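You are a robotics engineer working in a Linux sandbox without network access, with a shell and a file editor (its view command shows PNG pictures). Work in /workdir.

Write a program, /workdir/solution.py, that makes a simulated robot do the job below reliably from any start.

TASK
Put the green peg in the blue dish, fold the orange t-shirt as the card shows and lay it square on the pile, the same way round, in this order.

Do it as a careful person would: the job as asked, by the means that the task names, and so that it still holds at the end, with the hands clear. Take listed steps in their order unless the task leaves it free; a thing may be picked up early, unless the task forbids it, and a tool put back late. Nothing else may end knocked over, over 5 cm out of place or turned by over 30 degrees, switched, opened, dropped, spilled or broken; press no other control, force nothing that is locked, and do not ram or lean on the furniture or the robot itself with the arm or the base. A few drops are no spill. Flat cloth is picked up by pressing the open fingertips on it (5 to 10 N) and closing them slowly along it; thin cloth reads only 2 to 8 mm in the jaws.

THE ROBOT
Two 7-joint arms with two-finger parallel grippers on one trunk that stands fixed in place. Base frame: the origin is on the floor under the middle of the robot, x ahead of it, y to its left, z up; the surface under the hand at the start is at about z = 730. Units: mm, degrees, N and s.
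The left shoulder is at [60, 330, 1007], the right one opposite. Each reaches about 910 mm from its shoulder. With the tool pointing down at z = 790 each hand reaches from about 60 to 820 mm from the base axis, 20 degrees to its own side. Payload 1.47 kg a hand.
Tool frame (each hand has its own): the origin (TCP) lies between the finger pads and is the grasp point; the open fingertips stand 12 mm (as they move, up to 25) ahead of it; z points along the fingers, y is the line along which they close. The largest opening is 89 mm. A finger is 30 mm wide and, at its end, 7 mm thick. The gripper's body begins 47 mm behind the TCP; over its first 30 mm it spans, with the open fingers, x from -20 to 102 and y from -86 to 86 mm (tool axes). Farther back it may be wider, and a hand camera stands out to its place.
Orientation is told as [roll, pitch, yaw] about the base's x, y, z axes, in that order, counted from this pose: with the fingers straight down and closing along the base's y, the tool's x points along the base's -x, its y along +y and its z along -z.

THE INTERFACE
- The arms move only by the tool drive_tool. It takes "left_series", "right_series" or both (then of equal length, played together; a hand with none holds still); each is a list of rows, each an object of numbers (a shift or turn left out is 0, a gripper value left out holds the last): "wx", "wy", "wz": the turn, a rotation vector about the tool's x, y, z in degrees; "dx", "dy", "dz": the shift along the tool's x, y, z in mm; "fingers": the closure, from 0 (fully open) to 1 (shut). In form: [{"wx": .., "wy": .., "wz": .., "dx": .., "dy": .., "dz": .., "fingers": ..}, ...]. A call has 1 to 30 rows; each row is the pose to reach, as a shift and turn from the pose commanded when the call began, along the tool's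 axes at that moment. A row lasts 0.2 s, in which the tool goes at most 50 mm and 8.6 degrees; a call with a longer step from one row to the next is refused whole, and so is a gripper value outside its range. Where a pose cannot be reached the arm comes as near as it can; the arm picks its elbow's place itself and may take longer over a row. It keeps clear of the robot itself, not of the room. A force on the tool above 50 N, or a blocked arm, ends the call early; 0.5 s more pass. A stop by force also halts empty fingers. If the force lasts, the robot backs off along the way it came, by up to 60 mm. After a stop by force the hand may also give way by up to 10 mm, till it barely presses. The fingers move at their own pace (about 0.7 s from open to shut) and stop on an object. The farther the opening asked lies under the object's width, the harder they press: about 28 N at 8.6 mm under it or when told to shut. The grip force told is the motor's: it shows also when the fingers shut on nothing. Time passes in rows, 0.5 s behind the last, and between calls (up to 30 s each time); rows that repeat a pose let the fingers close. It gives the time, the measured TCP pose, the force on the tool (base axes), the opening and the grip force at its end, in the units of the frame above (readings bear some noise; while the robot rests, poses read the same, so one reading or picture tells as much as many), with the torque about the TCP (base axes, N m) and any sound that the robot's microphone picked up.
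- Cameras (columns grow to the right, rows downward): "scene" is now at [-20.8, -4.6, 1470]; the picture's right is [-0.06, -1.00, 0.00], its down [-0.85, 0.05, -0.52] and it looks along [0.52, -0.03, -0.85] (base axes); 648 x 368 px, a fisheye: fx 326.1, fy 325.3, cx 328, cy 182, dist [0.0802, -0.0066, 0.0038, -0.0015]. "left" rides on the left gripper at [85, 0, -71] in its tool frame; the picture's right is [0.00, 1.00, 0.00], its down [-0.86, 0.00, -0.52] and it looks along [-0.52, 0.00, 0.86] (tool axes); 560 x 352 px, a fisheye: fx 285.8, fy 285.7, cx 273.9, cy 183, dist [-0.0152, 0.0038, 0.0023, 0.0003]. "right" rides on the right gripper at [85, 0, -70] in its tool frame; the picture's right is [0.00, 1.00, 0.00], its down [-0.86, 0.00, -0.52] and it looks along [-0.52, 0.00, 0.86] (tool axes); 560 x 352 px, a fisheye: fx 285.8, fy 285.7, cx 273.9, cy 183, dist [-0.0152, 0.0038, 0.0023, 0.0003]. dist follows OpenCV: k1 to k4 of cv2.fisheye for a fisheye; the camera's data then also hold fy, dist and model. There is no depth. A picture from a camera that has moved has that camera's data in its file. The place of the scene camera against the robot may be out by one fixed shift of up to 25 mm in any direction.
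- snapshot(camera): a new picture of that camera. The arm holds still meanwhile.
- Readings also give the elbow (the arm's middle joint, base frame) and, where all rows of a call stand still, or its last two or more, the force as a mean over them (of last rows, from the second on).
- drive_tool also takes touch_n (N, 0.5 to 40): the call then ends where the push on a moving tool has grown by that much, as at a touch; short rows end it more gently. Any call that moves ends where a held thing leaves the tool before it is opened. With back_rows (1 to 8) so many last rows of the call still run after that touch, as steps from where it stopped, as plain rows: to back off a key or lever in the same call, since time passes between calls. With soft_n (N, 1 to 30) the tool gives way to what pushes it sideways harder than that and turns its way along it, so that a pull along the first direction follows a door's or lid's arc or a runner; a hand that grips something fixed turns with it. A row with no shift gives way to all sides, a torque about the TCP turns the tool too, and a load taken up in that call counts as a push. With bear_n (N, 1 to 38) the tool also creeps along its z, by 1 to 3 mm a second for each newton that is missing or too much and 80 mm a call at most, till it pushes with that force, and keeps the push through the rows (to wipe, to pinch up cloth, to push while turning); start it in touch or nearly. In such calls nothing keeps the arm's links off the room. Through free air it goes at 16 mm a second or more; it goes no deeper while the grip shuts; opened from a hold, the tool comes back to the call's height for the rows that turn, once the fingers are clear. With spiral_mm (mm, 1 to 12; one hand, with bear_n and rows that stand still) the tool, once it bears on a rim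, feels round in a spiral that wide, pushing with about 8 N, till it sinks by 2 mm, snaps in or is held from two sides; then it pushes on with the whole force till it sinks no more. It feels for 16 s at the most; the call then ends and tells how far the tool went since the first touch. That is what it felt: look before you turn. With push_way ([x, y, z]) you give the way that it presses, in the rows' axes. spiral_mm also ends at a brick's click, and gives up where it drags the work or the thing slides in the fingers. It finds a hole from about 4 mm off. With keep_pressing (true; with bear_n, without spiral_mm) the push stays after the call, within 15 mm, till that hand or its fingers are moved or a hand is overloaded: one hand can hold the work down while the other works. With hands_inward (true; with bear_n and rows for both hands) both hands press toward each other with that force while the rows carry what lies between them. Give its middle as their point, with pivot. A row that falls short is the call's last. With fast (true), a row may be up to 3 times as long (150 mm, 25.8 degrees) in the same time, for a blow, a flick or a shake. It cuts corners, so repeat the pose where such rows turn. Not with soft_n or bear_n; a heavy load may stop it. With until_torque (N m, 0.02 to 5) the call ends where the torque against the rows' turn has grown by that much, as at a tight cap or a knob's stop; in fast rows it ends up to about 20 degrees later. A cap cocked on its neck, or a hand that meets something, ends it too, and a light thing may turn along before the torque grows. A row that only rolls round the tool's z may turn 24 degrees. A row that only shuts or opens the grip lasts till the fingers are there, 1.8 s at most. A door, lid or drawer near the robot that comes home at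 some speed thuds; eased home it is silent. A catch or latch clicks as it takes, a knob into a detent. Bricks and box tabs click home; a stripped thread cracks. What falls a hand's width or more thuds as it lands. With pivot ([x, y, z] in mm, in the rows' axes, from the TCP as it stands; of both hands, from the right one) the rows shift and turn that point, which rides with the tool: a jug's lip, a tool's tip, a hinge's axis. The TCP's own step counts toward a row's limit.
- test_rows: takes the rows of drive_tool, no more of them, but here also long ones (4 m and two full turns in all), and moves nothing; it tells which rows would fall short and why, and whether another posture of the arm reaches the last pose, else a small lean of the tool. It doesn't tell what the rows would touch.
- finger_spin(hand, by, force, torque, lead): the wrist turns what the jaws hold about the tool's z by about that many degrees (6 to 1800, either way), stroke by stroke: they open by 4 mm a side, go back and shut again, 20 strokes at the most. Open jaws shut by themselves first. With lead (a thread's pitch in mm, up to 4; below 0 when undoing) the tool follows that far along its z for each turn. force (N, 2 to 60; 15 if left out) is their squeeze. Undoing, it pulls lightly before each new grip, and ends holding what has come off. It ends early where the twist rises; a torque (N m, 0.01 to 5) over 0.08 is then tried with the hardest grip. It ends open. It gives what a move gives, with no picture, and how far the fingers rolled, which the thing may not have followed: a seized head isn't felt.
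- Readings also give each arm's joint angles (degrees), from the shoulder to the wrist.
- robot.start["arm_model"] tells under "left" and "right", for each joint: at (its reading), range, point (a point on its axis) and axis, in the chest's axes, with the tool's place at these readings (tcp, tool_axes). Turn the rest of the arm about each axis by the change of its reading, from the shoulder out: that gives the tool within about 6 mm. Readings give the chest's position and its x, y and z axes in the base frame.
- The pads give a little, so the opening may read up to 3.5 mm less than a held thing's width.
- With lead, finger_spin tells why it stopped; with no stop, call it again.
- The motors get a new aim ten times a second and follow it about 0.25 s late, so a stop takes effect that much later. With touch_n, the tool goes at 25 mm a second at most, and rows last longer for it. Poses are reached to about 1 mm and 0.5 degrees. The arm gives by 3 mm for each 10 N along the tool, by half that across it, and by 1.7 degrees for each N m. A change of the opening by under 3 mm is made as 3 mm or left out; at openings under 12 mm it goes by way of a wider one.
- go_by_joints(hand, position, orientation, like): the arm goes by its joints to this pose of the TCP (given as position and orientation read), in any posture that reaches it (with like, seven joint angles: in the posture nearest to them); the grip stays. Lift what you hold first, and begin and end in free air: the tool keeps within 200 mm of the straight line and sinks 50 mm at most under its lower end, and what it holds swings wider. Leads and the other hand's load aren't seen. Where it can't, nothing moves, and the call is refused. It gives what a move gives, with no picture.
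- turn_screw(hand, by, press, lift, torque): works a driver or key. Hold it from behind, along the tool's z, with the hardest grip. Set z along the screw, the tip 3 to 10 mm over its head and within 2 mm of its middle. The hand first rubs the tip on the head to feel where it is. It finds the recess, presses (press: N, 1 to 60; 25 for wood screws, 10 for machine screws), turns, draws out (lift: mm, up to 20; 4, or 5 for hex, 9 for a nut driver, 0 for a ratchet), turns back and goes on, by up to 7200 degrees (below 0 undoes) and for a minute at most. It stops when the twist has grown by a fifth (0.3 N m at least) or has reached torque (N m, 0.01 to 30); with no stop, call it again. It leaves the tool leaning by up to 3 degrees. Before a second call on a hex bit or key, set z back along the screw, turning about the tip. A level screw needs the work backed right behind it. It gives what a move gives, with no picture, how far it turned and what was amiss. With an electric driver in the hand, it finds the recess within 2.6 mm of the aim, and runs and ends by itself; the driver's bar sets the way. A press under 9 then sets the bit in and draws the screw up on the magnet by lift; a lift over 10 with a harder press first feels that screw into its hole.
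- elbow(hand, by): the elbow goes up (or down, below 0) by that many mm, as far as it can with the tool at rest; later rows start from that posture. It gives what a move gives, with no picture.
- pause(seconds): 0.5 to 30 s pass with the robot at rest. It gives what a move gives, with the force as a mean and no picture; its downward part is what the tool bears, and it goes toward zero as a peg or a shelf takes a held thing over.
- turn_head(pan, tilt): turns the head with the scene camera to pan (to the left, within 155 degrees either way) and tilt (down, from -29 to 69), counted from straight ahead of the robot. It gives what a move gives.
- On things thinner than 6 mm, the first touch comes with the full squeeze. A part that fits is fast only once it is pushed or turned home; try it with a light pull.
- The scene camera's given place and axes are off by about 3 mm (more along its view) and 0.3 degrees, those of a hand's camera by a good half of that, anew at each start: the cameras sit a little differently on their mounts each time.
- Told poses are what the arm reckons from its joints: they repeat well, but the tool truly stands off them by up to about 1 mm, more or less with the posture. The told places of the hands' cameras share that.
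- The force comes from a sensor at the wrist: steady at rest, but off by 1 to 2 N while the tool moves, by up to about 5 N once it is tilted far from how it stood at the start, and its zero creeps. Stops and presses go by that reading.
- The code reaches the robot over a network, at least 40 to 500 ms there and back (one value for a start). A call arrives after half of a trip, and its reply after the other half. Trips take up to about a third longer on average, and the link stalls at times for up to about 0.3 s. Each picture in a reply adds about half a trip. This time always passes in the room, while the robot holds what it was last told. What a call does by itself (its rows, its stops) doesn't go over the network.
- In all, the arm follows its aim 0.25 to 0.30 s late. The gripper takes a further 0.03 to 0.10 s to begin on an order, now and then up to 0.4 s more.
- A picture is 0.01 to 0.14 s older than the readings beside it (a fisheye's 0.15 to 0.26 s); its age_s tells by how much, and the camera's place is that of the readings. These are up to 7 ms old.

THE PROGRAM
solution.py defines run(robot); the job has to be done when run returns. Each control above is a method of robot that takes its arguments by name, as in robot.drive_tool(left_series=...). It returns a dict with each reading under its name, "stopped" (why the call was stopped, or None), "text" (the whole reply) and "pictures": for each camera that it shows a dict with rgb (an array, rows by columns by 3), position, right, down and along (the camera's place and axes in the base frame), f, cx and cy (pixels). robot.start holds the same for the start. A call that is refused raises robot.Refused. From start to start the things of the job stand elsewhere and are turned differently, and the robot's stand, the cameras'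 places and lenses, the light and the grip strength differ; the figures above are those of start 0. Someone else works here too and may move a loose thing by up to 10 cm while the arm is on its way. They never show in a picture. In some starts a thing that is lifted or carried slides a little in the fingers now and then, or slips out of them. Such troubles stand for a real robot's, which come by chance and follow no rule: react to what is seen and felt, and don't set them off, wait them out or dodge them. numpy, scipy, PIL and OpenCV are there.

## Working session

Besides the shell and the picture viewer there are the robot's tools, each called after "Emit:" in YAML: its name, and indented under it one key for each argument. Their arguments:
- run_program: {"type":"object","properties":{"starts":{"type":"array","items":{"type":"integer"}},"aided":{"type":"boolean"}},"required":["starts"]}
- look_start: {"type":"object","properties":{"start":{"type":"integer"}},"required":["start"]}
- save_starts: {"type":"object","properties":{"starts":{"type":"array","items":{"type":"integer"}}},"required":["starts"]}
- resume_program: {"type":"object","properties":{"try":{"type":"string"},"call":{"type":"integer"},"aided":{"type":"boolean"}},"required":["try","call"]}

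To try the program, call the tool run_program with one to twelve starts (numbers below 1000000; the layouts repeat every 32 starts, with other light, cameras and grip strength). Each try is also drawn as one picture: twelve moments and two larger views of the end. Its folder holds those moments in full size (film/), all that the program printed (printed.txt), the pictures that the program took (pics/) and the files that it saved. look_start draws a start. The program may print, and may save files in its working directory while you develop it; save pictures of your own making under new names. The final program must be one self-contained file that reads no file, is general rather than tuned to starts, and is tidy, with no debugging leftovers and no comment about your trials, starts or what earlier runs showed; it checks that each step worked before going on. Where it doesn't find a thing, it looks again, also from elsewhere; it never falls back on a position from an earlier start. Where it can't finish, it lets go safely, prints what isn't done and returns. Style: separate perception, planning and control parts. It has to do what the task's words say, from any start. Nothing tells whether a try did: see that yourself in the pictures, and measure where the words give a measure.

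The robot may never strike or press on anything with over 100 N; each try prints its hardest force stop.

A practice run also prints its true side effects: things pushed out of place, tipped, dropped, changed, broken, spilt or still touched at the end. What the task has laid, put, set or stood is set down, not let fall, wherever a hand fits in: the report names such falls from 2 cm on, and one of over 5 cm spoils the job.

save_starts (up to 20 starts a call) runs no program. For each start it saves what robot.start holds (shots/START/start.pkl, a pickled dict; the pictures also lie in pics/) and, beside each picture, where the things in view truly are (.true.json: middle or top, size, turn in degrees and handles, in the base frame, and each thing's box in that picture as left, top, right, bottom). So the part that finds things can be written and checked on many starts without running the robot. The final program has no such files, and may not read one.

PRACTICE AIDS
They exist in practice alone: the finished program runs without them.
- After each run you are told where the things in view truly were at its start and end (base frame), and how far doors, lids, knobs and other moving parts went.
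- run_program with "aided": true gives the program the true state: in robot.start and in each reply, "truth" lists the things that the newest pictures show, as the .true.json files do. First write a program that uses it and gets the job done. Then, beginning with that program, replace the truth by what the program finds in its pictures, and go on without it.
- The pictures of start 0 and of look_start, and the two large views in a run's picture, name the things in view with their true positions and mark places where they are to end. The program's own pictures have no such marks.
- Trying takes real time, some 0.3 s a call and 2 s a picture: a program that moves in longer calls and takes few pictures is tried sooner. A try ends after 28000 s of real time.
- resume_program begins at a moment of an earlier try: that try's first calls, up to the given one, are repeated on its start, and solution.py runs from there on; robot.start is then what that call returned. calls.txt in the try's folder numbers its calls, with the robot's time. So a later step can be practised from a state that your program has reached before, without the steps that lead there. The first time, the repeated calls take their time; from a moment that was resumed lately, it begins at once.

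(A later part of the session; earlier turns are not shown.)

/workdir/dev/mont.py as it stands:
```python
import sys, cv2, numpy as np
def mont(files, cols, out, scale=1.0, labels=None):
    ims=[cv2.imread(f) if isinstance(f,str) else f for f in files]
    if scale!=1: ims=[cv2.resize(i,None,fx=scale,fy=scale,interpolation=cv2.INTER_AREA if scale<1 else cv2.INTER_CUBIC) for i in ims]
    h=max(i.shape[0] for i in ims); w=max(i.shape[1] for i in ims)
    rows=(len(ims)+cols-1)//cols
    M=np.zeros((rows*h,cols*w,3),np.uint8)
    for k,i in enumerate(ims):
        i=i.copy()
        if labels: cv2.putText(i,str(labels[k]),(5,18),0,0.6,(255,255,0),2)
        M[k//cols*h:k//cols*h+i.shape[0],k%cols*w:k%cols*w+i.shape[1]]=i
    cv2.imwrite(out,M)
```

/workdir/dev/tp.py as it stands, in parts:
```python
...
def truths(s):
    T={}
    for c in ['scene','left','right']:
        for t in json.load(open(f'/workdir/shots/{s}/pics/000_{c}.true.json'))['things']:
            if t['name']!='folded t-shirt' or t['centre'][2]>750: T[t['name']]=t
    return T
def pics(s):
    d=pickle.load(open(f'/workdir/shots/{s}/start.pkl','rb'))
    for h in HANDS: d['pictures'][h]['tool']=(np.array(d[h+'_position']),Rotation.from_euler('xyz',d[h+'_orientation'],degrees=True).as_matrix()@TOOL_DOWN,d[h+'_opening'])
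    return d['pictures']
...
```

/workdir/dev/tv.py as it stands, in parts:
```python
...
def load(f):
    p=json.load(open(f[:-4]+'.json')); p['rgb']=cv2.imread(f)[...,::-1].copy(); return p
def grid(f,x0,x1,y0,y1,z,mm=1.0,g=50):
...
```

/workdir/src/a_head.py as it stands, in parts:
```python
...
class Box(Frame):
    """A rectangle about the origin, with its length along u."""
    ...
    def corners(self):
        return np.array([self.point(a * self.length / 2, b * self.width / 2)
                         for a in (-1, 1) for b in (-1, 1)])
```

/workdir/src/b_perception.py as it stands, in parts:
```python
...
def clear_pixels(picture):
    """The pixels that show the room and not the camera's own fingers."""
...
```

```bash
cd /workdir && cat src/b_perception.py
```

```text
# ---------------------------------------------------------------- perception

def project(picture, points):
    """Pixels of base-frame points in a fisheye picture."""
    rays = np.asarray(points, float) - picture["position"]
    x, y, z = (rays @ np.asarray(picture[axis]) for axis in ("right", "down", "along"))
    radius = np.hypot(x, y)
    angle = np.arctan2(radius, z)
    bent = angle * np.polyval([*picture["dist"][::-1], 1.0], angle ** 2)
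    scale = np.where(angle < 1.3, bent, 10.0) / np.maximum(radius, 1e-9)
    return np.stack([picture["cx"] + picture["f"] * x * scale,
                     picture["cy"] + picture["fy"] * y * scale], axis=-1)


def clear_pixels(picture):
    """The pixels that show the room and not the camera's own fingers."""
    clear = np.ones(picture["rgb"].shape[:2], np.uint8)
    clear[picture["rgb"].max(axis=2) < 6] = 0
    if "tool" in picture:
        position, axes, opening = picture["tool"]
        gap, tip = opening / 2, TIP_AHEAD + 1 - 12 * (opening / FULL_OPENING) ** 3
        pad = [(gap - 2, tip), (gap + 10, tip), (gap - 2, tip - 50), (gap + 18, tip - 50)]
        link = [(gap - 2, tip - 38), (gap + 24, tip - 38), (gap - 8, -50), (gap + 48, -50)]
        for side in (-1, 1):
            for part in (pad, link):
                solid = np.array([(x, side * y, z) for x in (-18, 18) for y, z in part])
                pixels = project(picture, position + solid @ axes.T)
                cv2.fillConvexPoly(clear, cv2.convexHull(np.int32(pixels)), 0)
    return clear


class TopView:
    """A picture laid flat on the level plane at height z, round a centre."""

    def __init__(self, picture, centre, reach, z, cell=1.0):
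        steps = np.arange(-reach, reach + cell, cell)
        self.cell = cell
        self.xy = np.stack(np.meshgrid(centre[0] + steps, centre[1] + steps, indexing="ij"), axis=-1)
        pixels = np.float32(project(picture, np.dstack([self.xy, np.full(self.xy.shape[:2], z)])))
        smooth = cv2.GaussianBlur(np.float32(picture["rgb"]), (0, 0), 0.6)
        self.rgb = cv2.remap(smooth, pixels, None, cv2.INTER_LINEAR)
        self.seen = cv2.remap(clear_pixels(picture), pixels, None, cv2.INTER_NEAREST) > 0
        self.hue, self.saturation, self.value = cv2.split(cv2.cvtColor(self.rgb / 255, cv2.COLOR_RGB2HSV))

    def coloured(self, low, high, saturation):
        return (self.seen & ((self.hue - low) % 360 <= (high - low) % 360)
                & (self.saturation > saturation) & (self.value > 0.08))

    def warm(self):
        """Orange or yellow; glare makes the one look like the other."""
        return self.coloured(5, 68, 0.36)

    def green(self):
        return self.coloured(85, 150, 0.36)

    def blue(self):
        return self.coloured(205, 255, 0.42)

    def blobs(self, mask, smallest, largest, close=3.0):
        """The mask's pieces with holes filled, largest first, within these areas (mm2)."""
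        size = 2 * max(1, round(close / self.cell)) + 1
        mask = cv2.morphologyEx(np.uint8(mask), cv2.MORPH_CLOSE, np.ones((size, size), np.uint8))
        mask = cv2.morphologyEx(mask, cv2.MORPH_OPEN, np.ones((3, 3), np.uint8))
        labels, _ = ndimage.label(ndimage.binary_fill_holes(mask))
        areas = np.bincount(labels.ravel())[1:] * self.cell ** 2
        return [labels == k + 1 for k in np.argsort(-areas) if smallest <= areas[k] <= largest]

    def outline(self, blob):
        return self.xy[blob & ~ndimage.binary_erosion(blob)]

    def hidden_share(self, blob):
        """The share of a blob's rim that borders on what the picture doesn't show."""
        rim = ndimage.binary_dilation(blob, iterations=3) & ~blob
        return 1 - self.seen[rim].mean()


def enclosing_box(points):
    """The smallest rectangle round the points, its length being the longer side."""
    centre, (a, b), angle = cv2.minAreaRect(np.float32(points))
    return Box(np.array(centre), wrap(angle if a >= b else angle + 90, period=180), max(a, b), min(a, b))


def edge_line(points, low, high, side):
    """Slope and offset of the second coordinate's outer limit, between low and high of the first."""
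    points = points[(points[:, 0] >= low) & (points[:, 0] <= high)]
    bins = np.int32((points[:, 0] - low) / 4)
    limit = np.array([points[bins == k][np.argmax(side * points[bins == k, 1])] for k in np.unique(bins)])
    if len(limit) < 5:
        raise Trouble("an edge of the cloth is not in view")
    weights = np.ones(len(limit))
    for _ in range(6):
        line = np.polyfit(limit[:, 0], limit[:, 1], 1, w=weights)
        weights = 1 / np.hypot(1.5, limit[:, 1] - np.polyval(line, limit[:, 0]))
    return line


def squared_box(outline, angle):
    """The rectangle of a folded garment, set by its two long sides, near the given angle."""
    frame = Frame(outline.mean(axis=0), angle)
    for _ in range(3):
        local = frame.local(outline)
        start, end = local[:, 0].min(), local[:, 0].max()
        trim = 0.14 * (end - start)
        left, right = (edge_line(local, start + trim, end - trim, side) for side in (1, -1))
        middle, axis = (start + end) / 2, (left + right) / 2
        frame = Frame(frame.point(middle, np.polyval(axis, middle)), frame.angle + np.degrees(np.arctan(axis[0])))
    return Box(frame.origin, frame.angle, end - start, np.polyval(left - right, middle))


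def search_view(picture, z):
    return TopView(picture, (500.0, 0.0), 620, z, cell=2.0)


def find_peg(view, pile=None):
    """The peg's box; the green print on the pile is told from it by its shape and depth of colour."""
    found = []
    for blob in view.blobs(view.green(), 450, 3200):
        points = view.xy[blob]
        box = enclosing_box(points)
        on_pile = pile is not None and pile.inset(box.origin) > 0
        if 62 < box.length < 115 and box.width < 44 and view.hidden_share(blob) < 0.15:
            axis = np.linalg.eigh(np.cov(points.T))[1][:, 1]
            frame = Frame(points.mean(axis=0), wrap(heading(axis), period=180))
            along = frame.local(points)[:, 0]
            centre = frame.point((along.min() + along.max()) / 2, 0)
            found.append((on_pile, abs(box.length - 84), Box(centre, frame.angle, box.length, box.width)))
    return min(found, key=lambda entry: entry[:2])[2] if found else None


def find_dish(view):
    for blob in view.blobs(view.blue(), 6000, 24000, close=6):
        box = enclosing_box(view.xy[blob])
        if box.length < 190 and box.width > 70 and view.hidden_share(blob) < 0.1:
            return box
    return None


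def dish_is_at(view, dish):
    """Whether the part of the dish that is in view lies where the box says."""
    open_view = view.seen & ~ndimage.binary_dilation(view.green(), iterations=4)
    inset, blue = dish.inset(view.xy), view.blue()
    inner, ring = open_view & (inset > 6) & (inset < 20), open_view & (inset < -14) & (inset > -28)
    return inner.sum() > 500 and blue[inner].mean() > 0.7 and blue[ring].mean() < 0.06


def find_pile(view):
    """The box of the pile's top shirt, with u towards its collar."""
    area = FOLDED_WIDTH * FOLDED_LENGTH
    yellow = view.warm() & (view.hue > 35)
    for blob in view.blobs(yellow, 0.6 * area, 1.6 * area):
        outline = view.outline(blob)
        rough = enclosing_box(outline)
        if rough.length < 1.3 * FOLDED_LENGTH and view.hidden_share(blob) < 0.1:
            return collar_ahead(squared_box(outline, rough.angle), outline)
    return None


def collar_ahead(box, outline):
    """Turns a folded shirt's box so that u points to the end with the neck's hollow."""
    local = box.local(outline)
    middle = local[np.abs(local[:, 1]) < 0.08 * box.width, 0]
    return box if middle.max() < -middle.min() else replace(box, angle=wrap(box.angle + 180))


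def top_height(first, second, box):
    """The height at which two pictures from different places agree on the top of the box."""
    heights = np.arange(TABLE + 10, TABLE + 130, 2.0)
    scores = []
    for z in heights:
        views = [TopView(picture, box.origin, 130, z, cell=2.0) for picture in (first, second)]
        shared = views[0].seen & views[1].seen & (box.inset(views[0].xy) > 22)
        tints = [(view.rgb[..., 0] / (view.rgb.sum(axis=2) + 1))[shared] for view in views]
        scores.append(np.corrcoef(*tints)[0, 1] if shared.sum() > 500 else -1.0)
    if max(scores) < 0.6:
        raise Trouble("the height of the pile can't be made out")
    return float(heights[int(np.argmax(scores))])


def find_cloth(view, pile):
    """The outline of the shirt on the table, if the picture shows enough of it."""
    beside_pile = pile.inset(view.xy) < -8
    for blob in view.blobs(view.warm() & beside_pile, 0.5 * FOLDED_WIDTH * FOLDED_LENGTH, 260000):
        if np.median(view.saturation[blob]) > 0.5 and view.hidden_share(blob) < 0.2:
            rim = blob & ~ndimage.binary_erosion(blob)
            return view.xy[rim & ndimage.binary_erosion(view.seen, iterations=3)]
    return None


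@dataclass(frozen=True)
class Shirt(Frame):
    """The shirt on the table: origin in the middle of the hem, u towards the collar."""
    length: float
    outline: np.ndarray

    def side_line(self, side, low=0.04, high=0.48):
        return edge_line(self.outline, low * self.length, high * self.length, side)

    def side_at(self, side, u):
        return float(np.polyval(self.side_line(side), u))

    def sleeve_tip(self, side):
        reach = side * self.outline[:, 1]
        return np.array([self.outline[reach > reach.max() - 3, 0].mean(), side * reach.max()])

    def shoulder(self):
        """How far the shoulders reach along u, beside the collar."""
        out = np.abs(self.outline[:, 1])
        ends = [self.outline[(out > 72) & (out < 84) & (side * self.outline[:, 1] > 0), 0] for side in (1, -1)]
        return float(np.mean([end.max() for end in ends if len(end)]))


def mirror_axis(outline):
    """The direction from hem to collar of a shirt that lies open."""
    centre = outline.mean(axis=0)
    sample = outline[::6] - centre

    def mismatch(angle):
        local = Frame(np.zeros(2), angle).local(sample)
        return np.linalg.norm(local[:, None] - local[None] * [1, -1], axis=2).min(axis=1).mean()

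    angle = min(np.arange(-90.0, 90.0, 3.0), key=mismatch)
    local = Frame(centre, angle).local(outline)
    return angle if local[np.argmax(np.abs(local[:, 1])), 0] > 0 else wrap(angle + 180)


def measure_shirt(outline, angle):
    """Sets the shirt's frame by the lower part of its two sides and by its hem."""
    frame = Frame(outline.mean(axis=0), angle)
    for _ in range(3):
        local = frame.local(outline)
        start, end = local[:, 0].min(), local[:, 0].max()
        left, right = (edge_line(local, start + 25, (start + end) / 2 - 10, side) for side in (1, -1))
        axis = (left + right) / 2
        hem = edge_line(local[:, ::-1], np.polyval(right, start) + 15, np.polyval(left, start) - 15, -1)
        v = np.polyval(axis, start)
        frame = Frame(frame.point(np.polyval(hem, v), v), frame.angle + np.degrees(np.arctan(axis[0])))
    local = frame.local(outline)
    return Shirt(frame.origin, frame.angle, float(local[:, 0].max()), local)
```

```bash
cd /workdir && cat dev/lib1.py && cat solution.py | tail -120
```

```text
import numpy as np, cv2, time
from scipy.spatial.transform import Rotation as Rot
R0 = np.diag([-1.0, 1.0, -1.0])
IDS = {(378.9, 99.1, 1065.4): 0, (453.3, 216.5, 1053.0): 1, (418.0, 198.4, 1033.2): 2, (438.6, 148.0, 1052.8): 3, (573.7, 163.7, 966.2): 4, (438.6, 148.9, 1007.5): 5, (487.8, 216.6, 983.6): 6, (390.7, 30.1, 1072.3): 7, (432.1, 165.3, 1037.5): 8, (504.3, 197.5, 969.6): 9, (483.4, 126.6, 1029.2): 10, (438.2, 147.7, 1043.3): 11, (609.2, 211.4, 962.7): 12, (622.3, 209.0, 982.2): 13, (442.5, 135.7, 983.9): 14, (402.1, 229.0, 1048.3): 15, (512.5, 71.8, 966.5): 16, (438.5, 149.3, 1031.7): 17, (425.2, 182.5, 1070.0): 18, (418.3, 197.3, 1056.6): 19}
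MODEL = {'arm_model': {'left': {'at': [43.62, -16.7, -6.61, 117.8, -1.91, 78.8, -142.37], 'range': [[-175.0, 175.0], [-116.0, 118.0], [-175.0, 175.0], [-3.0, 181.0], [-175.0, 175.0], [-95.0, 178.0], [-175.0, 175.0]], 'point': [[60.0, 330.0, 0.0], [60.0, 330.0, 0.0], [-1.0, 388.1, 280.6], [39.4, 358.0, 295.6], [318.9, 145.6, 305.1], [318.9, 145.6, 305.1], [379.0, 99.1, 208.1]], 'axis': [[0.0, 0.0, -1.0], [0.6898, 0.724, 0.0], [0.208, -0.1982, -0.9578], [0.6054, 0.7952, -0.0331], [-0.7766, 0.5993, 0.1942], [0.6109, 0.7917, -0.0004], [0.0002, 0.0003, 1.0]], 'slides': [False, False, False, False, False, False, False], 'tcp': [379.0, 99.1, 58.3], 'tool_axes': [[-1.0, 0.0005, 0.0002], [0.0005, 1.0, -0.0003], [-0.0002, -0.0003, -1.0]]}, 'right': {'at': [78.99, -34.25, -45.99, 122.44, -24.07, 83.5, -138.58], 'range': [[-175.0, 175.0], [-116.0, 118.0], [-175.0, 175.0], [-3.0, 181.0], [-175.0, 175.0], [-95.0, 178.0], [-175.0, 175.0]], 'point': [[60.0, -330.0, 0.0], [60.0, -330.0, 0.0], [28.5, -491.9, 242.2], [71.3, -469.5, 262.7], [353.7, -263.1, 294.2], [353.7, -263.1, 294.2], [410.8, -213.0, 197.2]], 'axis': [[0.0, 0.0, 1.0], [-0.9816, 0.1909, 0.0], [-0.1074, -0.5524, 0.8266], [-0.5685, 0.7162, 0.4047], [0.746, 0.6562, -0.1134], [-0.6605, 0.7508, -0.0006], [0.0002, -0.0006, -1.0]], 'slides': [False, False, False, False, False, False, False], 'tcp': [410.8, -213.1, 47.4], 'tool_axes': [[-1.0, 0.0014, -0.0002], [0.0014, 1.0, -0.0006], [0.0002, -0.0006, -1.0]]}}, 'chest axes': [[1.0, -0.0002, 0.0], [0.0002, 1.0, 0.0], [0.0, 0.0, 1.0]], 'chest position': [-0.1, 0.2, 1006.9]}
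class Kin:
    def __init__(s, start, hand):
        m = start['arm_model'][hand]
        C = np.array(start['chest axes'], float).T; c = np.array(start['chest position'], float)
        s.q0 = np.radians(m['at']); s.lim = np.radians(m['range'])
        s.pt = np.array(m['point']) @ C.T + c
        ax = np.array(m['axis']) @ C.T; s.ax = ax / np.linalg.norm(ax, axis=1)[:, None]
        s.tcp = C @ np.array(m['tcp']) + c
        s.Q = Rot.from_matrix(C @ np.array(m['tool_axes']).T).as_matrix()
        s.K = np.array([[[0, -a[2], a[1]], [a[2], 0, -a[0]], [-a[1], a[0], 0]] for a in s.ax]); s.K2 = s.K @ s.K
    def fk(s, q):
        R = np.eye(3); t = np.zeros(3); P = np.zeros((7, 3)); A = np.zeros((7, 3))
        d = q - s.q0
        Rs = np.eye(3) + np.sin(d)[:, None, None] * s.K + (1 - np.cos(d))[:, None, None] * s.K2
        for i in range(7):
            P[i] = R @ s.pt[i] + t; A[i] = R @ s.ax[i]
            R = R @ Rs[i]; t = P[i] - R @ s.pt[i]
        return R @ s.tcp + t, R @ s.Q, P, A
    def ik(s, p, Q, q, it=80, rest=None):
        q = np.array(q, float); lo, hi = s.lim[:, 0] + 0.05, s.lim[:, 1] - 0.05
        for k in range(it):
            x, R, P, A = s.fk(q)
            e = np.r_[(p - x) / 300, Rot.from_matrix(Q @ R.T).as_rotvec()]
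            J = np.r_[np.cross(A, x - P).T / 300, A.T]
            n = np.linalg.norm(e)
            if n < 1e-3 and (rest is None or k > 25): break
            Ji = J.T @ np.linalg.inv(J @ J.T + (1e-4 + 0.02 * min(n, 1)) * np.eye(6))
            dq = Ji @ e
            if rest is not None and k < it - 20: dq += (np.eye(7) - Ji @ J) @ (0.2 * (rest - q) * np.array([.2, .2, 1, .1, 1, .1, .1]))
            q = np.clip(q + dq * min(1, 0.4 / max(np.abs(dq).max(), 1e-9)), lo, hi)
        x, R, P, A = s.fk(q)
        return q, np.linalg.norm(p - x), np.degrees(Rot.from_matrix(Q @ R.T).magnitude())
    def solve(s, p, Q):
        p = np.array(p, float); best = None
        w = p - 250 * Q[:, 2] - s.pt[0]
        j1 = np.arctan2(w[1], w[0]) * s.ax[0][2]
        for j7 in (-2, 0, 2):
            for j5 in (0,):
                q0 = np.array([j1, 0.3, 0, 1.9, j5, 0.9, j7])
                q, e, a = s.ik(p, Q, q0, rest=np.array([j1, .3, 0, 1.9, 0, .9, 0]))
                cost = e + 5 * a + abs(q[2]) + abs(q[4]) + .3 * abs(q[6])
                if best is None or cost < best[0]: best = cost, q, e, a
        return np.degrees(best[1]), best[2], best[3]

T0=time.time()
def log(*a):
    with open('log.txt','a') as f: print(*a,file=f)
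def start_id(robot): return IDS.get(tuple(robot.start['left_position']))
def truth(r, name): return [t for t in r['truth'] if t['name'] == name]
def clos(o): return float(np.clip(1 - o / 89., 0, 1))
def pose(p, yaw=0., lean=(0, 0), o=89.): return np.array([*p, yaw, *lean, o], float)
def axes(P): return Rot.from_rotvec([P[5], -P[4], 0], degrees=True).as_matrix() @ Rot.from_euler('z', P[3], degrees=True).as_matrix() @ R0
def tcp(P): return P[:3] - 25 * axes(P)[:, 2]
def shifted(P, d=(0,0,0), o=None, lean=None, yaw=None):
    P = P.copy(); P[:3] += d
    if o is not None: P[6] = o
    if lean is not None: P[4:6] = lean
    if yaw is not None: P[3] = yaw
    return P
class Arms:
    def __init__(s, robot):
        s.r = robot; s.last = robot.start; s.at = {}; s.kin = {k: Kin(MODEL, k) for k in ('left', 'right')}
        for h in ('left', 'right'): s.at[h] = s.meas(h, 140 if h == 'left' else -160)
    def meas(s, h, near):
        Q = Rot.from_euler('xyz', s.last[h + '_orientation'], degrees=True).as_matrix() @ R0
        z = Q[:, 2]; n = np.hypot(z[0], z[1]); lean = z[:2] / max(n, 1e-9) * np.degrees(np.arctan2(n, -z[2]))
        Y = Rot.from_rotvec([lean[1], -lean[0], 0], degrees=True).as_matrix().T @ Q @ R0
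        yaw = np.degrees(np.arctan2(Y[1, 0], Y[0, 0])); yaw = near + (yaw - near + 180) % 360 - 180
        o = s.last[h + '_opening']
        return pose(np.array(s.last[h + '_position']) + 25 * z, yaw, lean, 0 if s.last[h + '_gripper_force'] > 2 else o)
    def play(s, paths, tag='', **opts):
        N = len(next(iter(paths.values())))
        for i in range(0, N, 30):
            kw = {}
            for h, path in paths.items():
                p0, Q0 = tcp(s.at[h]), axes(s.at[h]); rows = []
                for P in path[i:i + 30]:
                    v = [*(Q0.T @ (tcp(P) - p0)), *Rot.from_matrix(Q0.T @ axes(P)).as_rotvec(degrees=True), clos(P[6])]
                    rows.append(dict(zip(('dx', 'dy', 'dz', 'wx', 'wy', 'wz', 'fingers'), map(float, v))))
                kw[h + '_series'] = rows
            r = s.last = s.r.drive_tool(**kw, **opts)
            odd = [l for l in r['text'].split('\n') if ': [' not in l and not l.split(':')[0].endswith(('time', 'opening', 'force'))]
            bad = r['stopped'] or any('reach' in l for l in odd)
            for h, path in paths.items():
                P = path[i:i + 30][-1].copy(); M = s.meas(h, (P[3] + s.at[h][3]) / 2)
                if bad: P[:6] = M[:6]
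                elif opts: P[:3] = M[:3]
                s.at[h] = P
            log(f"[{tag}] t={r['time']} w={time.time()-T0:.0f}", *[f"| {h[0]} {np.round(s.meas(h, s.at[h][3])[:6],1).tolist()} F{r[h+'_ft_force']} o{r[h+'_opening']} g{r[h+'_gripper_force']} J{np.round(r[h+'_joint angles']).astype(int).tolist()}" for h in paths], *odd)
            if bad: break
        return s.last
    def line(s, frm, goals, step=45., turn=8., n=None):
        N = 1
        for h, P in goals.items():
            d = P - frm[h]; ang = np.hypot(abs(d[3]), np.hypot(d[4], d[5])) * (1.08 if abs(d[3]) > 1 and np.abs(d[4:6]).max() > 1 else 1)
            N = max(N, int(np.ceil((np.linalg.norm(d[:3]) + .44 * np.hypot(d[4], d[5])) / step)), int(np.ceil(ang / turn)))
        N = max(N, n or 1)
        return {h: [np.r_[(frm[h] + (P - frm[h]) * k / N)[:6], P[6]] for k in range(1, N + 1)] for h, P in goals.items()}
    def via(s, *legs, tag='', step=45., **opts):
        frm = dict(s.at); paths = {h: [] for h in legs[0]}
        for g in legs:
            for h, p in s.line(frm, g, step).items(): paths[h] += p; frm[h] = p[-1]
        return s.play(paths, tag, **opts)
    def snap(s, *cams):
        for c in cams: r = s.r.snapshot(camera=c)
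        for t in r.get('truth') or []:
            if t['name'] == 'orange t-shirt': log('     ', {k: v for k, v in t.items() if k not in ('name', 'box', 'corners')})
        return r
def pinch(A, grips, o=32., margin=5., drop=1.5, tag='pinch', force=6, z=730.):
    """grips: hand -> (edge xy, inward unit xy, yaw). Returns hand -> xy of the held material point."""
    above, down, paths, held = {}, {}, {}, {}
    for h, (e, n, yaw) in grips.items():
        e, n = np.array(e, float), np.array(n, float); lean = n * np.degrees(drop / (o + 7))
        down[h] = pose([*(e + n * (o / 2 - margin)), z + 2 + drop], yaw, lean, o); above[h] = shifted(down[h], (0, 0, 40))
        ops = [o, o, o] + list(np.arange(o - 5, 11.9, -5)) + [0, 0]
        lead = ops[1:] + [0]
        paths[h] = [shifted(down[h], [*(n * (o - max(k, 3)) / 2), 0], o=q) for k, q in zip(lead, ops)]
        held[h] = e + n * (o - margin)
    A.via(above, down, tag=tag + ' approach')
    A.play(paths, tag, bear_n=force)
    return held
def topdown(A, h, x, y, z=1030):
    return pose([x, y, z], 0 if h == 'left' else -180, o=89)
    def solve(s, p, Q):
        p = np.array(p, float); best = None
        w = p - 250 * Q[:, 2] - s.pt[0]
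        j1 = np.arctan2(w[1], w[0]) * s.ax[0][2]
        for j7 in (-2, 0, 2):
            for j5 in (0,):
                q0 = np.array([j1, 0.3, 0, 1.9, j5, 0.9, j7])
                q, e, a = s.ik(p, Q, q0, rest=np.array([j1, .3, 0, 1.9, 0, .9, 0]))
                cost = e + 5 * a + abs(q[2]) + abs(q[4]) + .3 * abs(q[6])
                if best is None or cost < best[0]: best = cost, q, e, a
        return np.degrees(best[1]), best[2], best[3]

T0=time.time()
def log(*a):
    with open('log.txt','a') as f: print(*a,file=f)
def start_id(robot): return IDS.get(tuple(robot.start['left_position']))
def truth(r, name): return [t for t in r['truth'] if t['name'] == name]
def clos(o): return float(np.clip(1 - o / 89., 0, 1))
def pose(p, yaw=0., lean=(0, 0), o=89.): return np.array([*p, yaw, *lean, o], float)
def axes(P): return Rot.from_rotvec([P[5], -P[4], 0], degrees=True).as_matrix() @ Rot.from_euler('z', P[3], degrees=True).as_matrix() @ R0
def tcp(P): return P[:3] - 25 * axes(P)[:, 2]
def shifted(P, d=(0,0,0), o=None, lean=None, yaw=None):
    P = P.copy(); P[:3] += d
    if o is not None: P[6] = o
    if lean is not None: P[4:6] = lean
    if yaw is not None: P[3] = yaw
    return P
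class Arms:
    def __init__(s, robot):
        s.r = robot; s.last = robot.start; s.at = {}; s.kin = {k: Kin(MODEL, k) for k in ('left', 'right')}
        for h in ('left', 'right'): s.at[h] = s.meas(h, 140 if h == 'left' else -160)
    def meas(s, h, near):
        Q = Rot.from_euler('xyz', s.last[h + '_orientation'], degrees=True).as_matrix() @ R0
        z = Q[:, 2]; n = np.hypot(z[0], z[1]); lean = z[:2] / max(n, 1e-9) * np.degrees(np.arctan2(n, -z[2]))
        Y = Rot.from_rotvec([lean[1], -lean[0], 0], degrees=True).as_matrix().T @ Q @ R0
        yaw = np.degrees(np.arctan2(Y[1, 0], Y[0, 0])); yaw = near + (yaw - near + 180) % 360 - 180
        o = s.last[h + '_opening']
        return pose(np.array(s.last[h + '_position']) + 25 * z, yaw, lean, 0 if s.last[h + '_gripper_force'] > 2 else o)
    def play(s, paths, tag='', **opts):
        N = len(next(iter(paths.values())))
        for i in range(0, N, 30):
            kw = {}
            for h, path in paths.items():
                p0, Q0 = tcp(s.at[h]), axes(s.at[h]); rows = []
                for P in path[i:i + 30]:
                    v = [*(Q0.T @ (tcp(P) - p0)), *Rot.from_matrix(Q0.T @ axes(P)).as_rotvec(degrees=True), clos(P[6])]
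                    rows.append(dict(zip(('dx', 'dy', 'dz', 'wx', 'wy', 'wz', 'fingers'), map(float, v))))
                kw[h + '_series'] = rows
            r = s.last = s.r.drive_tool(**kw, **opts)
            odd = [l for l in r['text'].split('\n') if ': [' not in l and not l.split(':')[0].endswith(('time', 'opening', 'force'))]
            bad = r['stopped'] or any('reach' in l for l in odd)
            for h, path in paths.items():
                P = path[i:i + 30][-1].copy(); M = s.meas(h, (P[3] + s.at[h][3]) / 2)
                if bad: P[:6] = M[:6]
                elif opts: P[:3] = M[:3]
                s.at[h] = P
            log(f"[{tag}] t={r['time']} w={time.time()-T0:.0f}", *[f"| {h[0]} {np.round(s.meas(h, s.at[h][3])[:6],1).tolist()} F{r[h+'_ft_force']} o{r[h+'_opening']} g{r[h+'_gripper_force']} J{np.round(r[h+'_joint angles']).astype(int).tolist()}" for h in paths], *odd)
            if bad: break
        return s.last
    def line(s, frm, goals, step=45., turn=8., n=None):
        N = 1
        for h, P in goals.items():
            d = P - frm[h]; ang = np.hypot(abs(d[3]), np.hypot(d[4], d[5])) * (1.08 if abs(d[3]) > 1 and np.abs(d[4:6]).max() > 1 else 1)
            N = max(N, int(np.ceil((np.linalg.norm(d[:3]) + .44 * np.hypot(d[4], d[5])) / step)), int(np.ceil(ang / turn)))
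        N = max(N, n or 1)
        return {h: [np.r_[(frm[h] + (P - frm[h]) * k / N)[:6], P[6]] for k in range(1, N + 1)] for h, P in goals.items()}
    def via(s, *legs, tag='', step=45., **opts):
        frm = dict(s.at); paths = {h: [] for h in legs[0]}
        for g in legs:
            for h, p in s.line(frm, g, step).items(): paths[h] += p; frm[h] = p[-1]
        return s.play(paths, tag, **opts)
    def snap(s, *cams):
        for c in cams: r = s.r.snapshot(camera=c)
        for t in r.get('truth') or []:
            if t['name'] == 'orange t-shirt': log('     ', {k: v for k, v in t.items() if k not in ('name', 'box', 'corners')})
        return r
def pinch(A, grips, o=32., margin=5., drop=1.5, tag='pinch', force=6, z=730.):
    """grips: hand -> (edge xy, inward unit xy, yaw). Returns hand -> xy of the held material point."""
    above, down, paths, held = {}, {}, {}, {}
    for h, (e, n, yaw) in grips.items():
        e, n = np.array(e, float), np.array(n, float); lean = n * np.degrees(drop / (o + 7))
        down[h] = pose([*(e + n * (o / 2 - margin)), z + 2 + drop], yaw, lean, o); above[h] = shifted(down[h], (0, 0, 40))
        ops = [o, o, o] + list(np.arange(o - 5, 11.9, -5)) + [0, 0]
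        lead = ops[1:] + [0]
        paths[h] = [shifted(down[h], [*(n * (o - max(k, 3)) / 2), 0], o=q) for k, q in zip(lead, ops)]
        held[h] = e + n * (o - margin)
    A.via(above, down, tag=tag + ' approach')
    A.play(paths, tag, bear_n=force)
    return held
def topdown(A, h, x, y, z=1030):
    return pose([x, y, z], 0 if h == 'left' else -180, o=89)
def run(robot):
    A = Arms(robot); sid = start_id(robot)
    sh=truth(robot.start,'orange t-shirt')[0]; x0=sh['own_corners'][0][0]; yc=sh['neck'][1]
    two,tilt,hf,drag,over={1:(1,0,.85,0,0),2:(1,-20,.85,0,0),8:(1,25,.85,0,0),15:(0,0,1.0,0,0),18:(0,-20,.9,0,10),6:(1,0,.85,60,0)}[sid]
    log('VARIANT',sid,two,tilt,hf,drag,over)
    s=-1; n=np.array([0,-s,0.])
    G={'right':((x0+333,yc+s*258),n[:2],-180.)}
    if two: G['left']=((x0+22,yc+s*166),n[:2],0.)
    A.via({'right':pose([x0+300,yc+s*258,900],-180,o=32),'left':pose([x0+22,yc+100,900],0,o=32)},tag='go')
    held=pinch(A,G)
    A.snap('left','right')
    if drag:
        A.via({h:shifted(A.at[h],(0,0,20)) for h in G},{h:shifted(A.at[h],(0,s*drag,20)) for h in G},step=20,tag='drag'); A.snap('right')
        yc+=s*drag
        for h in G: held[h][1]+=s*drag
    f=92; paths={}
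    for h in G:
        L=s*(held[h][1]-yc)-f; paths[h]=[]
        for t in np.arange(2 if drag else 1,15)/14:
            a=np.pi*t
            v=f+L*np.cos(a)+(6-over)*t; z=733+hf*L*np.sin(a)+10*min(1,3*t)*(1 if hf<1 else t)
            paths[h].append(pose([held[h][0],yc+s*v,z],G[h][2],(0,s*tilt*np.clip((t-.3)/.6,0,1)),0))
    A.play(paths,'arc'); A.snap('left','right')
    paths={}
    for h in G:
        P=A.at[h]; up=np.array([0,0,1.]); k=abs(np.sin(np.radians(tilt)))*8
        paths[h]=[shifted(P,up*k,18),shifted(P,up*k,18),shifted(P,n*12+up*k,18),shifted(P,n*26+up*(k+1),18),shifted(P,n*36+up*(k+12),18),shifted(P,n*36+up*(k+45),18,lean=P[4:6]*.7)]
    A.play(paths,'release'); A.snap('right')
    A.via({'left':pose([x0+30,yc+250,950],0),'right':pose([x0+300,yc,1030],-180)},tag='look'); A.snap('left','right')
```

```bash
cd /workdir && cat dev/tp.py dev/tv.py dev/v.py; cat runs/006_start6/log.txt | cut -c1-330; cat runs/006_start6/calls.txt | cut -c1-200 | head -30
```

```text
import sys,json,pickle,time; sys.path.insert(0,'/workdir/dev')
exec(open('/workdir/src/a_head.py').read()+open('/workdir/src/b_perception.py').read())
def truths(s):
    T={}
    for c in ['scene','left','right']:
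        for t in json.load(open(f'/workdir/shots/{s}/pics/000_{c}.true.json'))['things']:
            if t['name']!='folded t-shirt' or t['centre'][2]>750: T[t['name']]=t
    return T
def pics(s):
    d=pickle.load(open(f'/workdir/shots/{s}/start.pkl','rb'))
    for h in HANDS: d['pictures'][h]['tool']=(np.array(d[h+'_position']),Rotation.from_euler('xyz',d[h+'_orientation'],degrees=True).as_matrix()@TOOL_DOWN,d[h+'_opening'])
    return d['pictures']
if __name__=='__main__':
  t0=time.time()
  for s in range(20):
    T=truths(s); P=pics(s); out=f'{s:2d}'
    tp=T['folded t-shirt']; tpile=Box(np.array(tp['centre'][:2]),tp['yaw']+90,229,189)
    def err(b,c,a): return '      none      ' if b is None else '%4.0f%4.0f%5.1f'%(*(b.origin-c[:2]),wrap(b.angle-a,period=180))+' %3.0fx%3.0f'%(b.length,b.width)
    v=search_view(P['left'],767); pile=find_pile(v)
    out+=' pile '+err(pile,tp['centre'],tp['yaw']+90)+(' BACK' if pile and abs(pile.angle)>90 else '')
    if pile:
        try: out+=' z%.0f'%top_height(P['left'],P['right'],pile)
        except Trouble: out+=' z ? '
    out+=' peg '+err(find_peg(search_view(P['left'],740),tpile),T['green peg']['centre'],T['green peg']['yaw'])
    out+=' dish '+err(find_dish(search_view(P['left'],752)),T['kid dish']['top'],90)
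    o=find_cloth(search_view(P['right'],733),tpile)
    if o is not None:
        sh=measure_shirt(o,mirror_axis(o)); c=np.mean(T['orange t-shirt']['own_corners'][:2],0)
        out+=' shirt %4.0f%4.0f%5.1f L%3.0f w%4.0f%5.0f'%(*(sh.origin-c[:2]),sh.angle,sh.length,sh.side_at(1,20),sh.side_at(-1,20))+str(sh.sleeve_tip(1).round())+str(sh.sleeve_tip(-1).round())+' %.0f'%sh.shoulder()
    print(out)
  print(time.time()-t0)
  from mont import mont
  ims=[]
  for s in (0,1):
    p=pics(s)['left']; im=p['rgb'][...,::-1].copy(); im[clear_pixels(p)==0,1]+=60; ims.append(im)
  mont(ims,2,'m1.png')
import sys,json,glob,os; sys.path.insert(0,'/workdir/dev')
from lib0 import *
from mont import mont
def load(f):
    p=json.load(open(f[:-4]+'.json')); p['rgb']=cv2.imread(f)[...,::-1].copy(); return p
def grid(f,x0,x1,y0,y1,z,mm=1.0,g=50):
    im=topview(load(f) if isinstance(f,str) else f,x0,x1,y0,y1,z,mm)[...,::-1].copy()
    o=im.copy()
    for x in range(int(np.ceil(x0/g))*g,int(x1),g):
        r=int(round((x1-x)/mm)); cv2.line(o,(0,r),(im.shape[1],r),(255,255,255),1); cv2.putText(im,str(x),(0,r-2),0,.4,(0,255,255),1)
    for y in range(int(np.ceil(y0/g))*g,int(y1),g):
        c=int(round((y1-y)/mm)); cv2.line(o,(c,0),(c,im.shape[0]),(255,255,255),1); cv2.putText(im,str(y),(c+2,im.shape[0]-4),0,.4,(0,255,255),1)
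    return cv2.addWeighted(im,.75,o,.25,0)
import sys,glob,cv2,os; sys.path.insert(0,'/workdir/dev')
from mont import mont
# usage: v.py run-prefix [pattern] [cols] [scale] [from] [to]
run=sorted(glob.glob('/workdir/runs/'+sys.argv[1]+('' if 'start' in sys.argv[1] else '*')))[-1]
pat=sys.argv[2] if len(sys.argv)>2 else 'pics/*.png'
cols=int(sys.argv[3]) if len(sys.argv)>3 else 3
sc=float(sys.argv[4]) if len(sys.argv)>4 else 1
f=[x for x in sorted(glob.glob(run+'/'+pat)) if not os.path.basename(x).startswith('000_')]
if len(sys.argv)>5: f=f[int(sys.argv[5]):(int(sys.argv[6]) if len(sys.argv)>6 else None)]
print(run,len(f))
ims=[cv2.imread(x) for x in f]
ims=[cv2.rotate(i,cv2.ROTATE_180) if ('_left.png' in x or '_right.png' in x) else i for i,x in zip(ims,f)]
mont(ims,cols,'/workdir/dev/m1.png',scale=sc,labels=[os.path.basename(x)[:-4] for x in f])
VARIANT 6 1 0 0.85 60 0
[go] t=5.3 w=4 | r [553.8, -373.1, 899.7, -180.1, -0.3, 0.1] F[0.1, 0.5, 0.6] o31.9 g0.1 J[51, 14, -60, 115, 14, 59, -16] | l [275.6, -15.0, 899.5, 0.1, 0.1, 0.0] F[-0.1, 0.2, -0.1] o31.7 g0.0 J[106, -13, -46, 134, -12, 56, -113]
[pinch approach] t=8.5 w=13 | r [586.4, -362.0, 733.0, -180.0, -0.1, 2.2] F[-0.1, 0.1, 0.8] o31.9 g0.1 J[34, 38, -41, 113, 39, 44, -31] | l [276.5, -270.3, 734.6, -0.1, -0.1, 2.0] F[0.0, 0.2, -0.1] o31.7 g0.1 J[92, 54, -32, 78, 30, 58, -125]
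[pinch] t=15.9 w=67 | r [587.7, -348.5, 731.7, -180.2, 0.1, 2.2] F[0.2, -0.6, 5.5] o2.9 g6.0 J[35, 38, -41, 113, 39, 44, -29] | l [277.1, -258.0, 731.4, -0.2, 0.0, 1.8] F[-0.7, 0.1, 7.7] o4.0 g21.5 J[93, 52, -32, 83, 29, 55, -126]
      {'centre': [486.0, -117.0, 732.0], 'top_z': 744.0, 'own_corners': [[256.0, -258.0, 734.0], [254.0, 48.0, 732.0], [600.0, 136.0, 732.0], [601.0, -349.0, 735.0]], 'lies_open': 1.0, 'neck': [688.0, -117.0, 732.0]}
[drag] t=19.2 w=106 | r [586.2, -407.1, 748.5, -180.1, -0.2, 2.2] F[-0.2, 0.2, 0.7] o2.9 g5.8 J[29, 37, -42, 111, 37, 46, -34] | l [276.0, -314.4, 744.1, -0.1, 0.0, 2.1] F[0.1, 0.3, -0.5] o3.5 g22.4 J[87, 62, -29, 60, 27, 66, -120]
      {'centre': [485.0, -174.0, 733.0], 'top_z': 759.0, 'own_corners': [[254.0, -315.0, 747.0], [255.0, -6.0, 732.0], [601.0, 78.0, 732.0], [600.0, -407.0, 752.0]], 'lies_open': 1.0, 'neck': [687.0, -175.0, 732.0]}
[arc] t=23.9 w=161 | r [585.5, -132.8, 739.9, -180.0, -0.1, 0.1] F[-0.4, -0.3, 1.4] o2.9 g5.4 J[55, 41, -39, 104, 35, 47, -2] | l [275.5, -223.1, 736.6, -0.1, 0.0, 0.0] F[0.1, -0.4, 2.3] o3.5 g21.9 J[95, 44, -32, 96, 30, 48, -130]
      {'centre': [485.0, -141.0, 734.0], 'top_z': 751.0, 'own_corners': [[253.0, -224.0, 738.0], [255.0, -7.0, 732.0], [601.0, 78.0, 732.0], [599.0, -133.0, 743.0]], 'lies_open': 0.77, 'neck': [687.0, -176.0, 732.0]}
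[release] t=27.1 w=187 | r [585.9, -96.4, 784.6, -180.0, -0.1, 0.2] F[-0.3, 0.2, 0.2] o18.0 g0.0 J[58, 39, -41, 100, 31, 53, 4] | l [274.6, -187.2, 780.4, -0.1, -0.1, 0.1] F[0.1, 0.1, -0.1] o17.6 g0.0 J[100, 35, -36, 105, 27, 49, -130]
      {'centre': [484.0, -135.0, 734.0], 'top_z': 750.0, 'own_corners': [[254.0, -186.0, 744.0], [257.0, -4.0, 732.0], [602.0, 78.0, 731.0], [588.0, -104.0, 745.0]], 'lies_open': 0.75, 'neck': [684.0, -171.0, 732.0]}
[look] t=30.5 w=191 | l [283.4, 77.9, 943.5, 0.2, 0.0, -0.1] F[0.0, 0.0, 0.0] o88.9 g0.1 J[97, -36, -41, 141, -24, 70, -110] | r [553.0, -173.6, 1026.5, -179.9, -0.1, 0.1] F[-0.6, 0.0, 0.4] o88.9 g0.0 J[67, 12, -55, 94, 10, 79, 10]
      {'centre': [484.0, -135.0, 734.0], 'top_z': 750.0, 'own_corners': [[254.0, -186.0, 744.0], [257.0, -4.0, 732.0], [602.0, 78.0, 731.0], [588.0, -104.0, 745.0]], 'lies_open': 0.75, 'neck': [684.0, -171.0, 732.0]}
1 5.3 s drive_tool
2 8.5 s drive_tool
3 15.9 s drive_tool
4 16.2 s snapshot
5 16.6 s snapshot
6 19.2 s drive_tool
7 19.6 s snapshot
8 23.9 s drive_tool
9 24.2 s snapshot
10 24.6 s snapshot
11 27.1 s drive_tool
12 27.3 s snapshot
13 30.5 s drive_tool
14 30.7 s snapshot
15 31.1 s snapshot
```

View /workdir/start0/pics/000_scene.png

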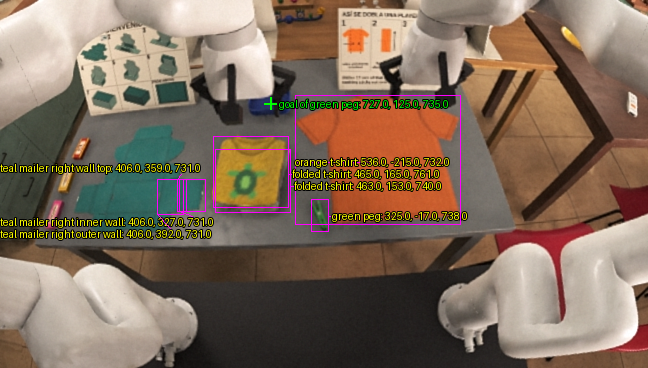

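```bash
cd /workdir && cat > dev/tm.py <<'EOF'
import sys; sys.path.insert(0,'/workdir/dev')
exec(open('/workdir/dev/tp.py').read().split("if __name__")[0])
from mont import mont
from tv import load as ld
exec(open('/workdir/src/b_perception.py').read())
ims=[]
for s,c in ((0,'left'),(1,'right')):
    p=pics(s)[c]; im=p['rgb'][...,::-1].copy(); m=clear_pixels(p)==0; im[m]=im[m]//2+np.uint8([0,90,0]); ims.append(im)
import glob
for f,o in ((sorted(glob.glob('/workdir/runs/006_start6/pics/*right.png'))[-2],18),(sorted(glob.glob('/workdir/runs/006_start6/pics/*right.png'))[2],3)):
    p=ld(f); r,d,a=(np.array(p[k]) for k in ('right','down','along'))
    X=-0.86*d-0.52*a; Z=-0.52*d+0.86*a; Q=np.array([X/np.linalg.norm(X),r,Z/np.linalg.norm(Z)]).T
    p['tool']=(np.array(p['position'])-Q@[85,0,-70.5],Q,o)
    im=p['rgb'][...,::-1].copy(); m=clear_pixels(p)==0; im[m]=im[m]//2+np.uint8([0,90,0]); ims.append(im)
mont(ims,2,'/workdir/dev/m1.png')
for s in range(20):
    T=truths(s); tp=T['folded t-shirt']; b=Box(np.array(tp['centre'][:2]),tp['yaw']+90,229,189); sh=T['orange t-shirt']; x0=sh['own_corners'][0][0]; yc=sh['neck'][1]
    c=b.corners()-[x0,yc]
    print(s,x0,yc,'pile',b.origin,round(b.angle),'right corners',c[0].round(),c[2].round(),'peg',np.round(np.array(T['green peg']['centre'][:2])-[x0,yc]),round(T['green peg']['yaw']))
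EOF
python3 dev/tm.py
```

```text
0 304.0 -215.0 pile [465. 165.] -5 right corners [ 39. 296.] [267. 276.] peg [ 21. 198.] 17
1 305.0 -115.0 pile [465. 264.] -15 right corners [ 25. 317.] [246. 258.] peg [ 18. 220.] -3
2 304.0 -115.0 pile [450. 251.] 8 right corners [ 46. 256.] [273. 288.] peg [170. 201.] -27
3 254.0 -165.0 pile [429. 224.] 18 right corners [ 95. 264.] [313. 335.] peg [ 68. 198.] 22
4 255.0 -215.0 pile [401. 199.] 14 right corners [ 58. 295.] [280. 350.] peg [ 62. 239.] 13
5 254.0 -165.0 pile [422. 241.] 0 right corners [ 54. 312.] [282. 312.] peg [ 73. 204.] -6
6 254.0 -115.0 pile [383. 289.] 1 right corners [ 16. 308.] [245. 312.] peg [190. 250.] 8
7 255.0 -265.0 pile [412. 143.] -11 right corners [ 27. 337.] [251. 293.] peg [148. 248.] 1
8 305.0 -115.0 pile [464. 288.] -5 right corners [ 37. 319.] [265. 299.] peg [137. 218.] -24
9 254.0 -115.0 pile [469. 299.] -4 right corners [ 94. 328.] [323. 312.] peg [ 28. 207.] 14
10 304.0 -165.0 pile [479. 257.] 27 right corners [116. 286.] [320. 390.] peg [143. 215.] 24
11 254.0 -165.0 pile [465. 249.] -10 right corners [ 82. 341.] [307. 301.] peg [ 88. 237.] -3
12 254.0 -165.0 pile [447. 209.] 6 right corners [ 89. 268.] [317. 292.] peg [ 27. 203.] 15
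13 254.0 -215.0 pile [449. 189.] 28 right corners [138. 267.] [340. 374.] peg [167. 209.] -26
14 304.0 -215.0 pile [454. 187.] -8 right corners [ 23. 324.] [250. 292.] peg [120. 224.] -29
15 304.0 -115.0 pile [513. 279.] 22 right corners [138. 263.] [351. 349.] peg [142. 219.] 24
16 254.0 -265.0 pile [380. 141.] 16 right corners [ 42. 284.] [262. 347.] peg [ 63. 236.] 18
17 254.0 -165.0 pile [428. 225.] 13 right corners [ 84. 272.] [307. 324.] peg [ 47. 224.] 30
18 304.0 -115.0 pile [501. 297.] 16 right corners [113. 290.] [333. 353.] peg [ 72. 236.] 16
19 254.0 -165.0 pile [416. 244.] -2 right corners [ 44. 319.] [273. 311.] peg [103. 238.] 27
```

View /workdir/dev/m1.png

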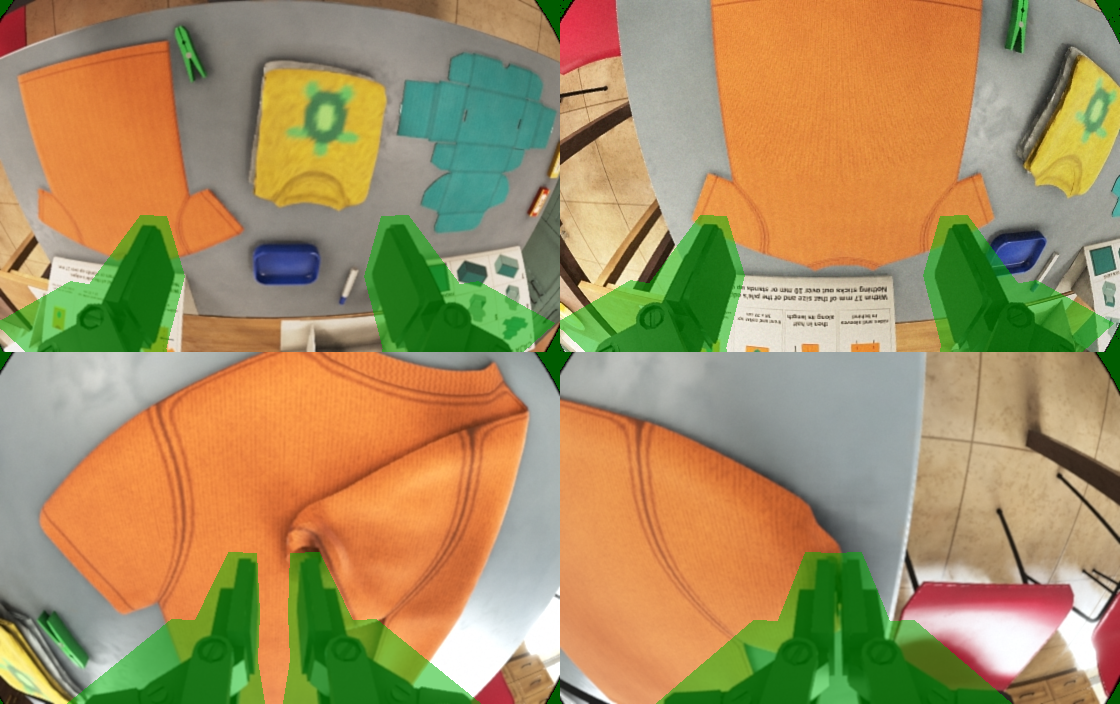

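```bash
cd /workdir && cat > dev/t2.py <<'EOF'
import sys; sys.path.insert(0,'/workdir/dev')
from tv import *
import json
ims=[]
for s in (6,9,14,2):
    f=f'/workdir/shots/{s}/pics/000_left.png'
    T=[t for t in json.load(open(f[:-4]+'.true.json'))['things'] if t['name']=='folded t-shirt']
    print(s,T)
    c=max(T,key=lambda t:t['centre'][2])['centre']
    ims.append(grid(f,c[0]-150,c[0]+150,c[1]-140,c[1]+140,765,mm=0.6))
mont(ims,2,'/workdir/dev/m1.png')
EOF
python3 dev/t2.py; python3 --version
```

```text
6 [{'name': 'folded t-shirt', 'centre': [383.0, 289.0, 761.0], 'size': [189.0, 229.0, 21.0], 'yaw': -89.0, 'tilt': 0, 'foot_top_z': [751.0, 772.0], 'box': [252, -92, 467, 124]}, {'name': 'folded t-shirt', 'centre': [382.0, 280.0, 740.0], 'size': [189.0, 229.0, 21.0], 'yaw': -92.0, 'tilt': 0, 'foot_top_z': [728.0, 752.0], 'box': [250, -87, 270, 84]}]
9 [{'name': 'folded t-shirt', 'centre': [469.0, 299.0, 761.0], 'size': [189.0, 229.0, 21.0], 'yaw': -94.0, 'tilt': 0, 'foot_top_z': [751.0, 772.0], 'box': [277, -34, 479, 180]}, {'name': 'folded t-shirt', 'centre': [467.0, 288.0, 740.0], 'size': [189.0, 229.0, 21.0], 'yaw': -96.0, 'tilt': 0, 'foot_top_z': [728.0, 752.0], 'box': [270, -36, 407, 146]}]
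14 [{'name': 'folded t-shirt', 'centre': [454.0, 187.0, 761.0], 'size': [189.0, 229.0, 21.0], 'yaw': -98.0, 'tilt': 0, 'foot_top_z': [751.0, 772.0], 'box': [232, 13, 420, 208]}, {'name': 'folded t-shirt', 'centre': [451.0, 173.0, 740.0], 'size': [189.0, 229.0, 21.0], 'yaw': -100.0, 'tilt': 0, 'foot_top_z': [728.0, 752.0], 'box': [227, 6, 401, 168]}]
2 [{'name': 'folded t-shirt', 'centre': [450.0, 251.0, 761.0], 'size': [189.0, 229.0, 21.0], 'yaw': -82.0, 'tilt': 0, 'foot_top_z': [751.0, 772.0], 'box': [234, 30, 386, 197]}, {'name': 'folded t-shirt', 'centre': [452.0, 248.0, 740.0], 'size': [189.0, 229.0, 21.0], 'yaw': -85.0, 'tilt': 0, 'foot_top_z': [728.0, 752.0], 'box': [232, 28, 374, 177]}]
Python 3.13.15
```

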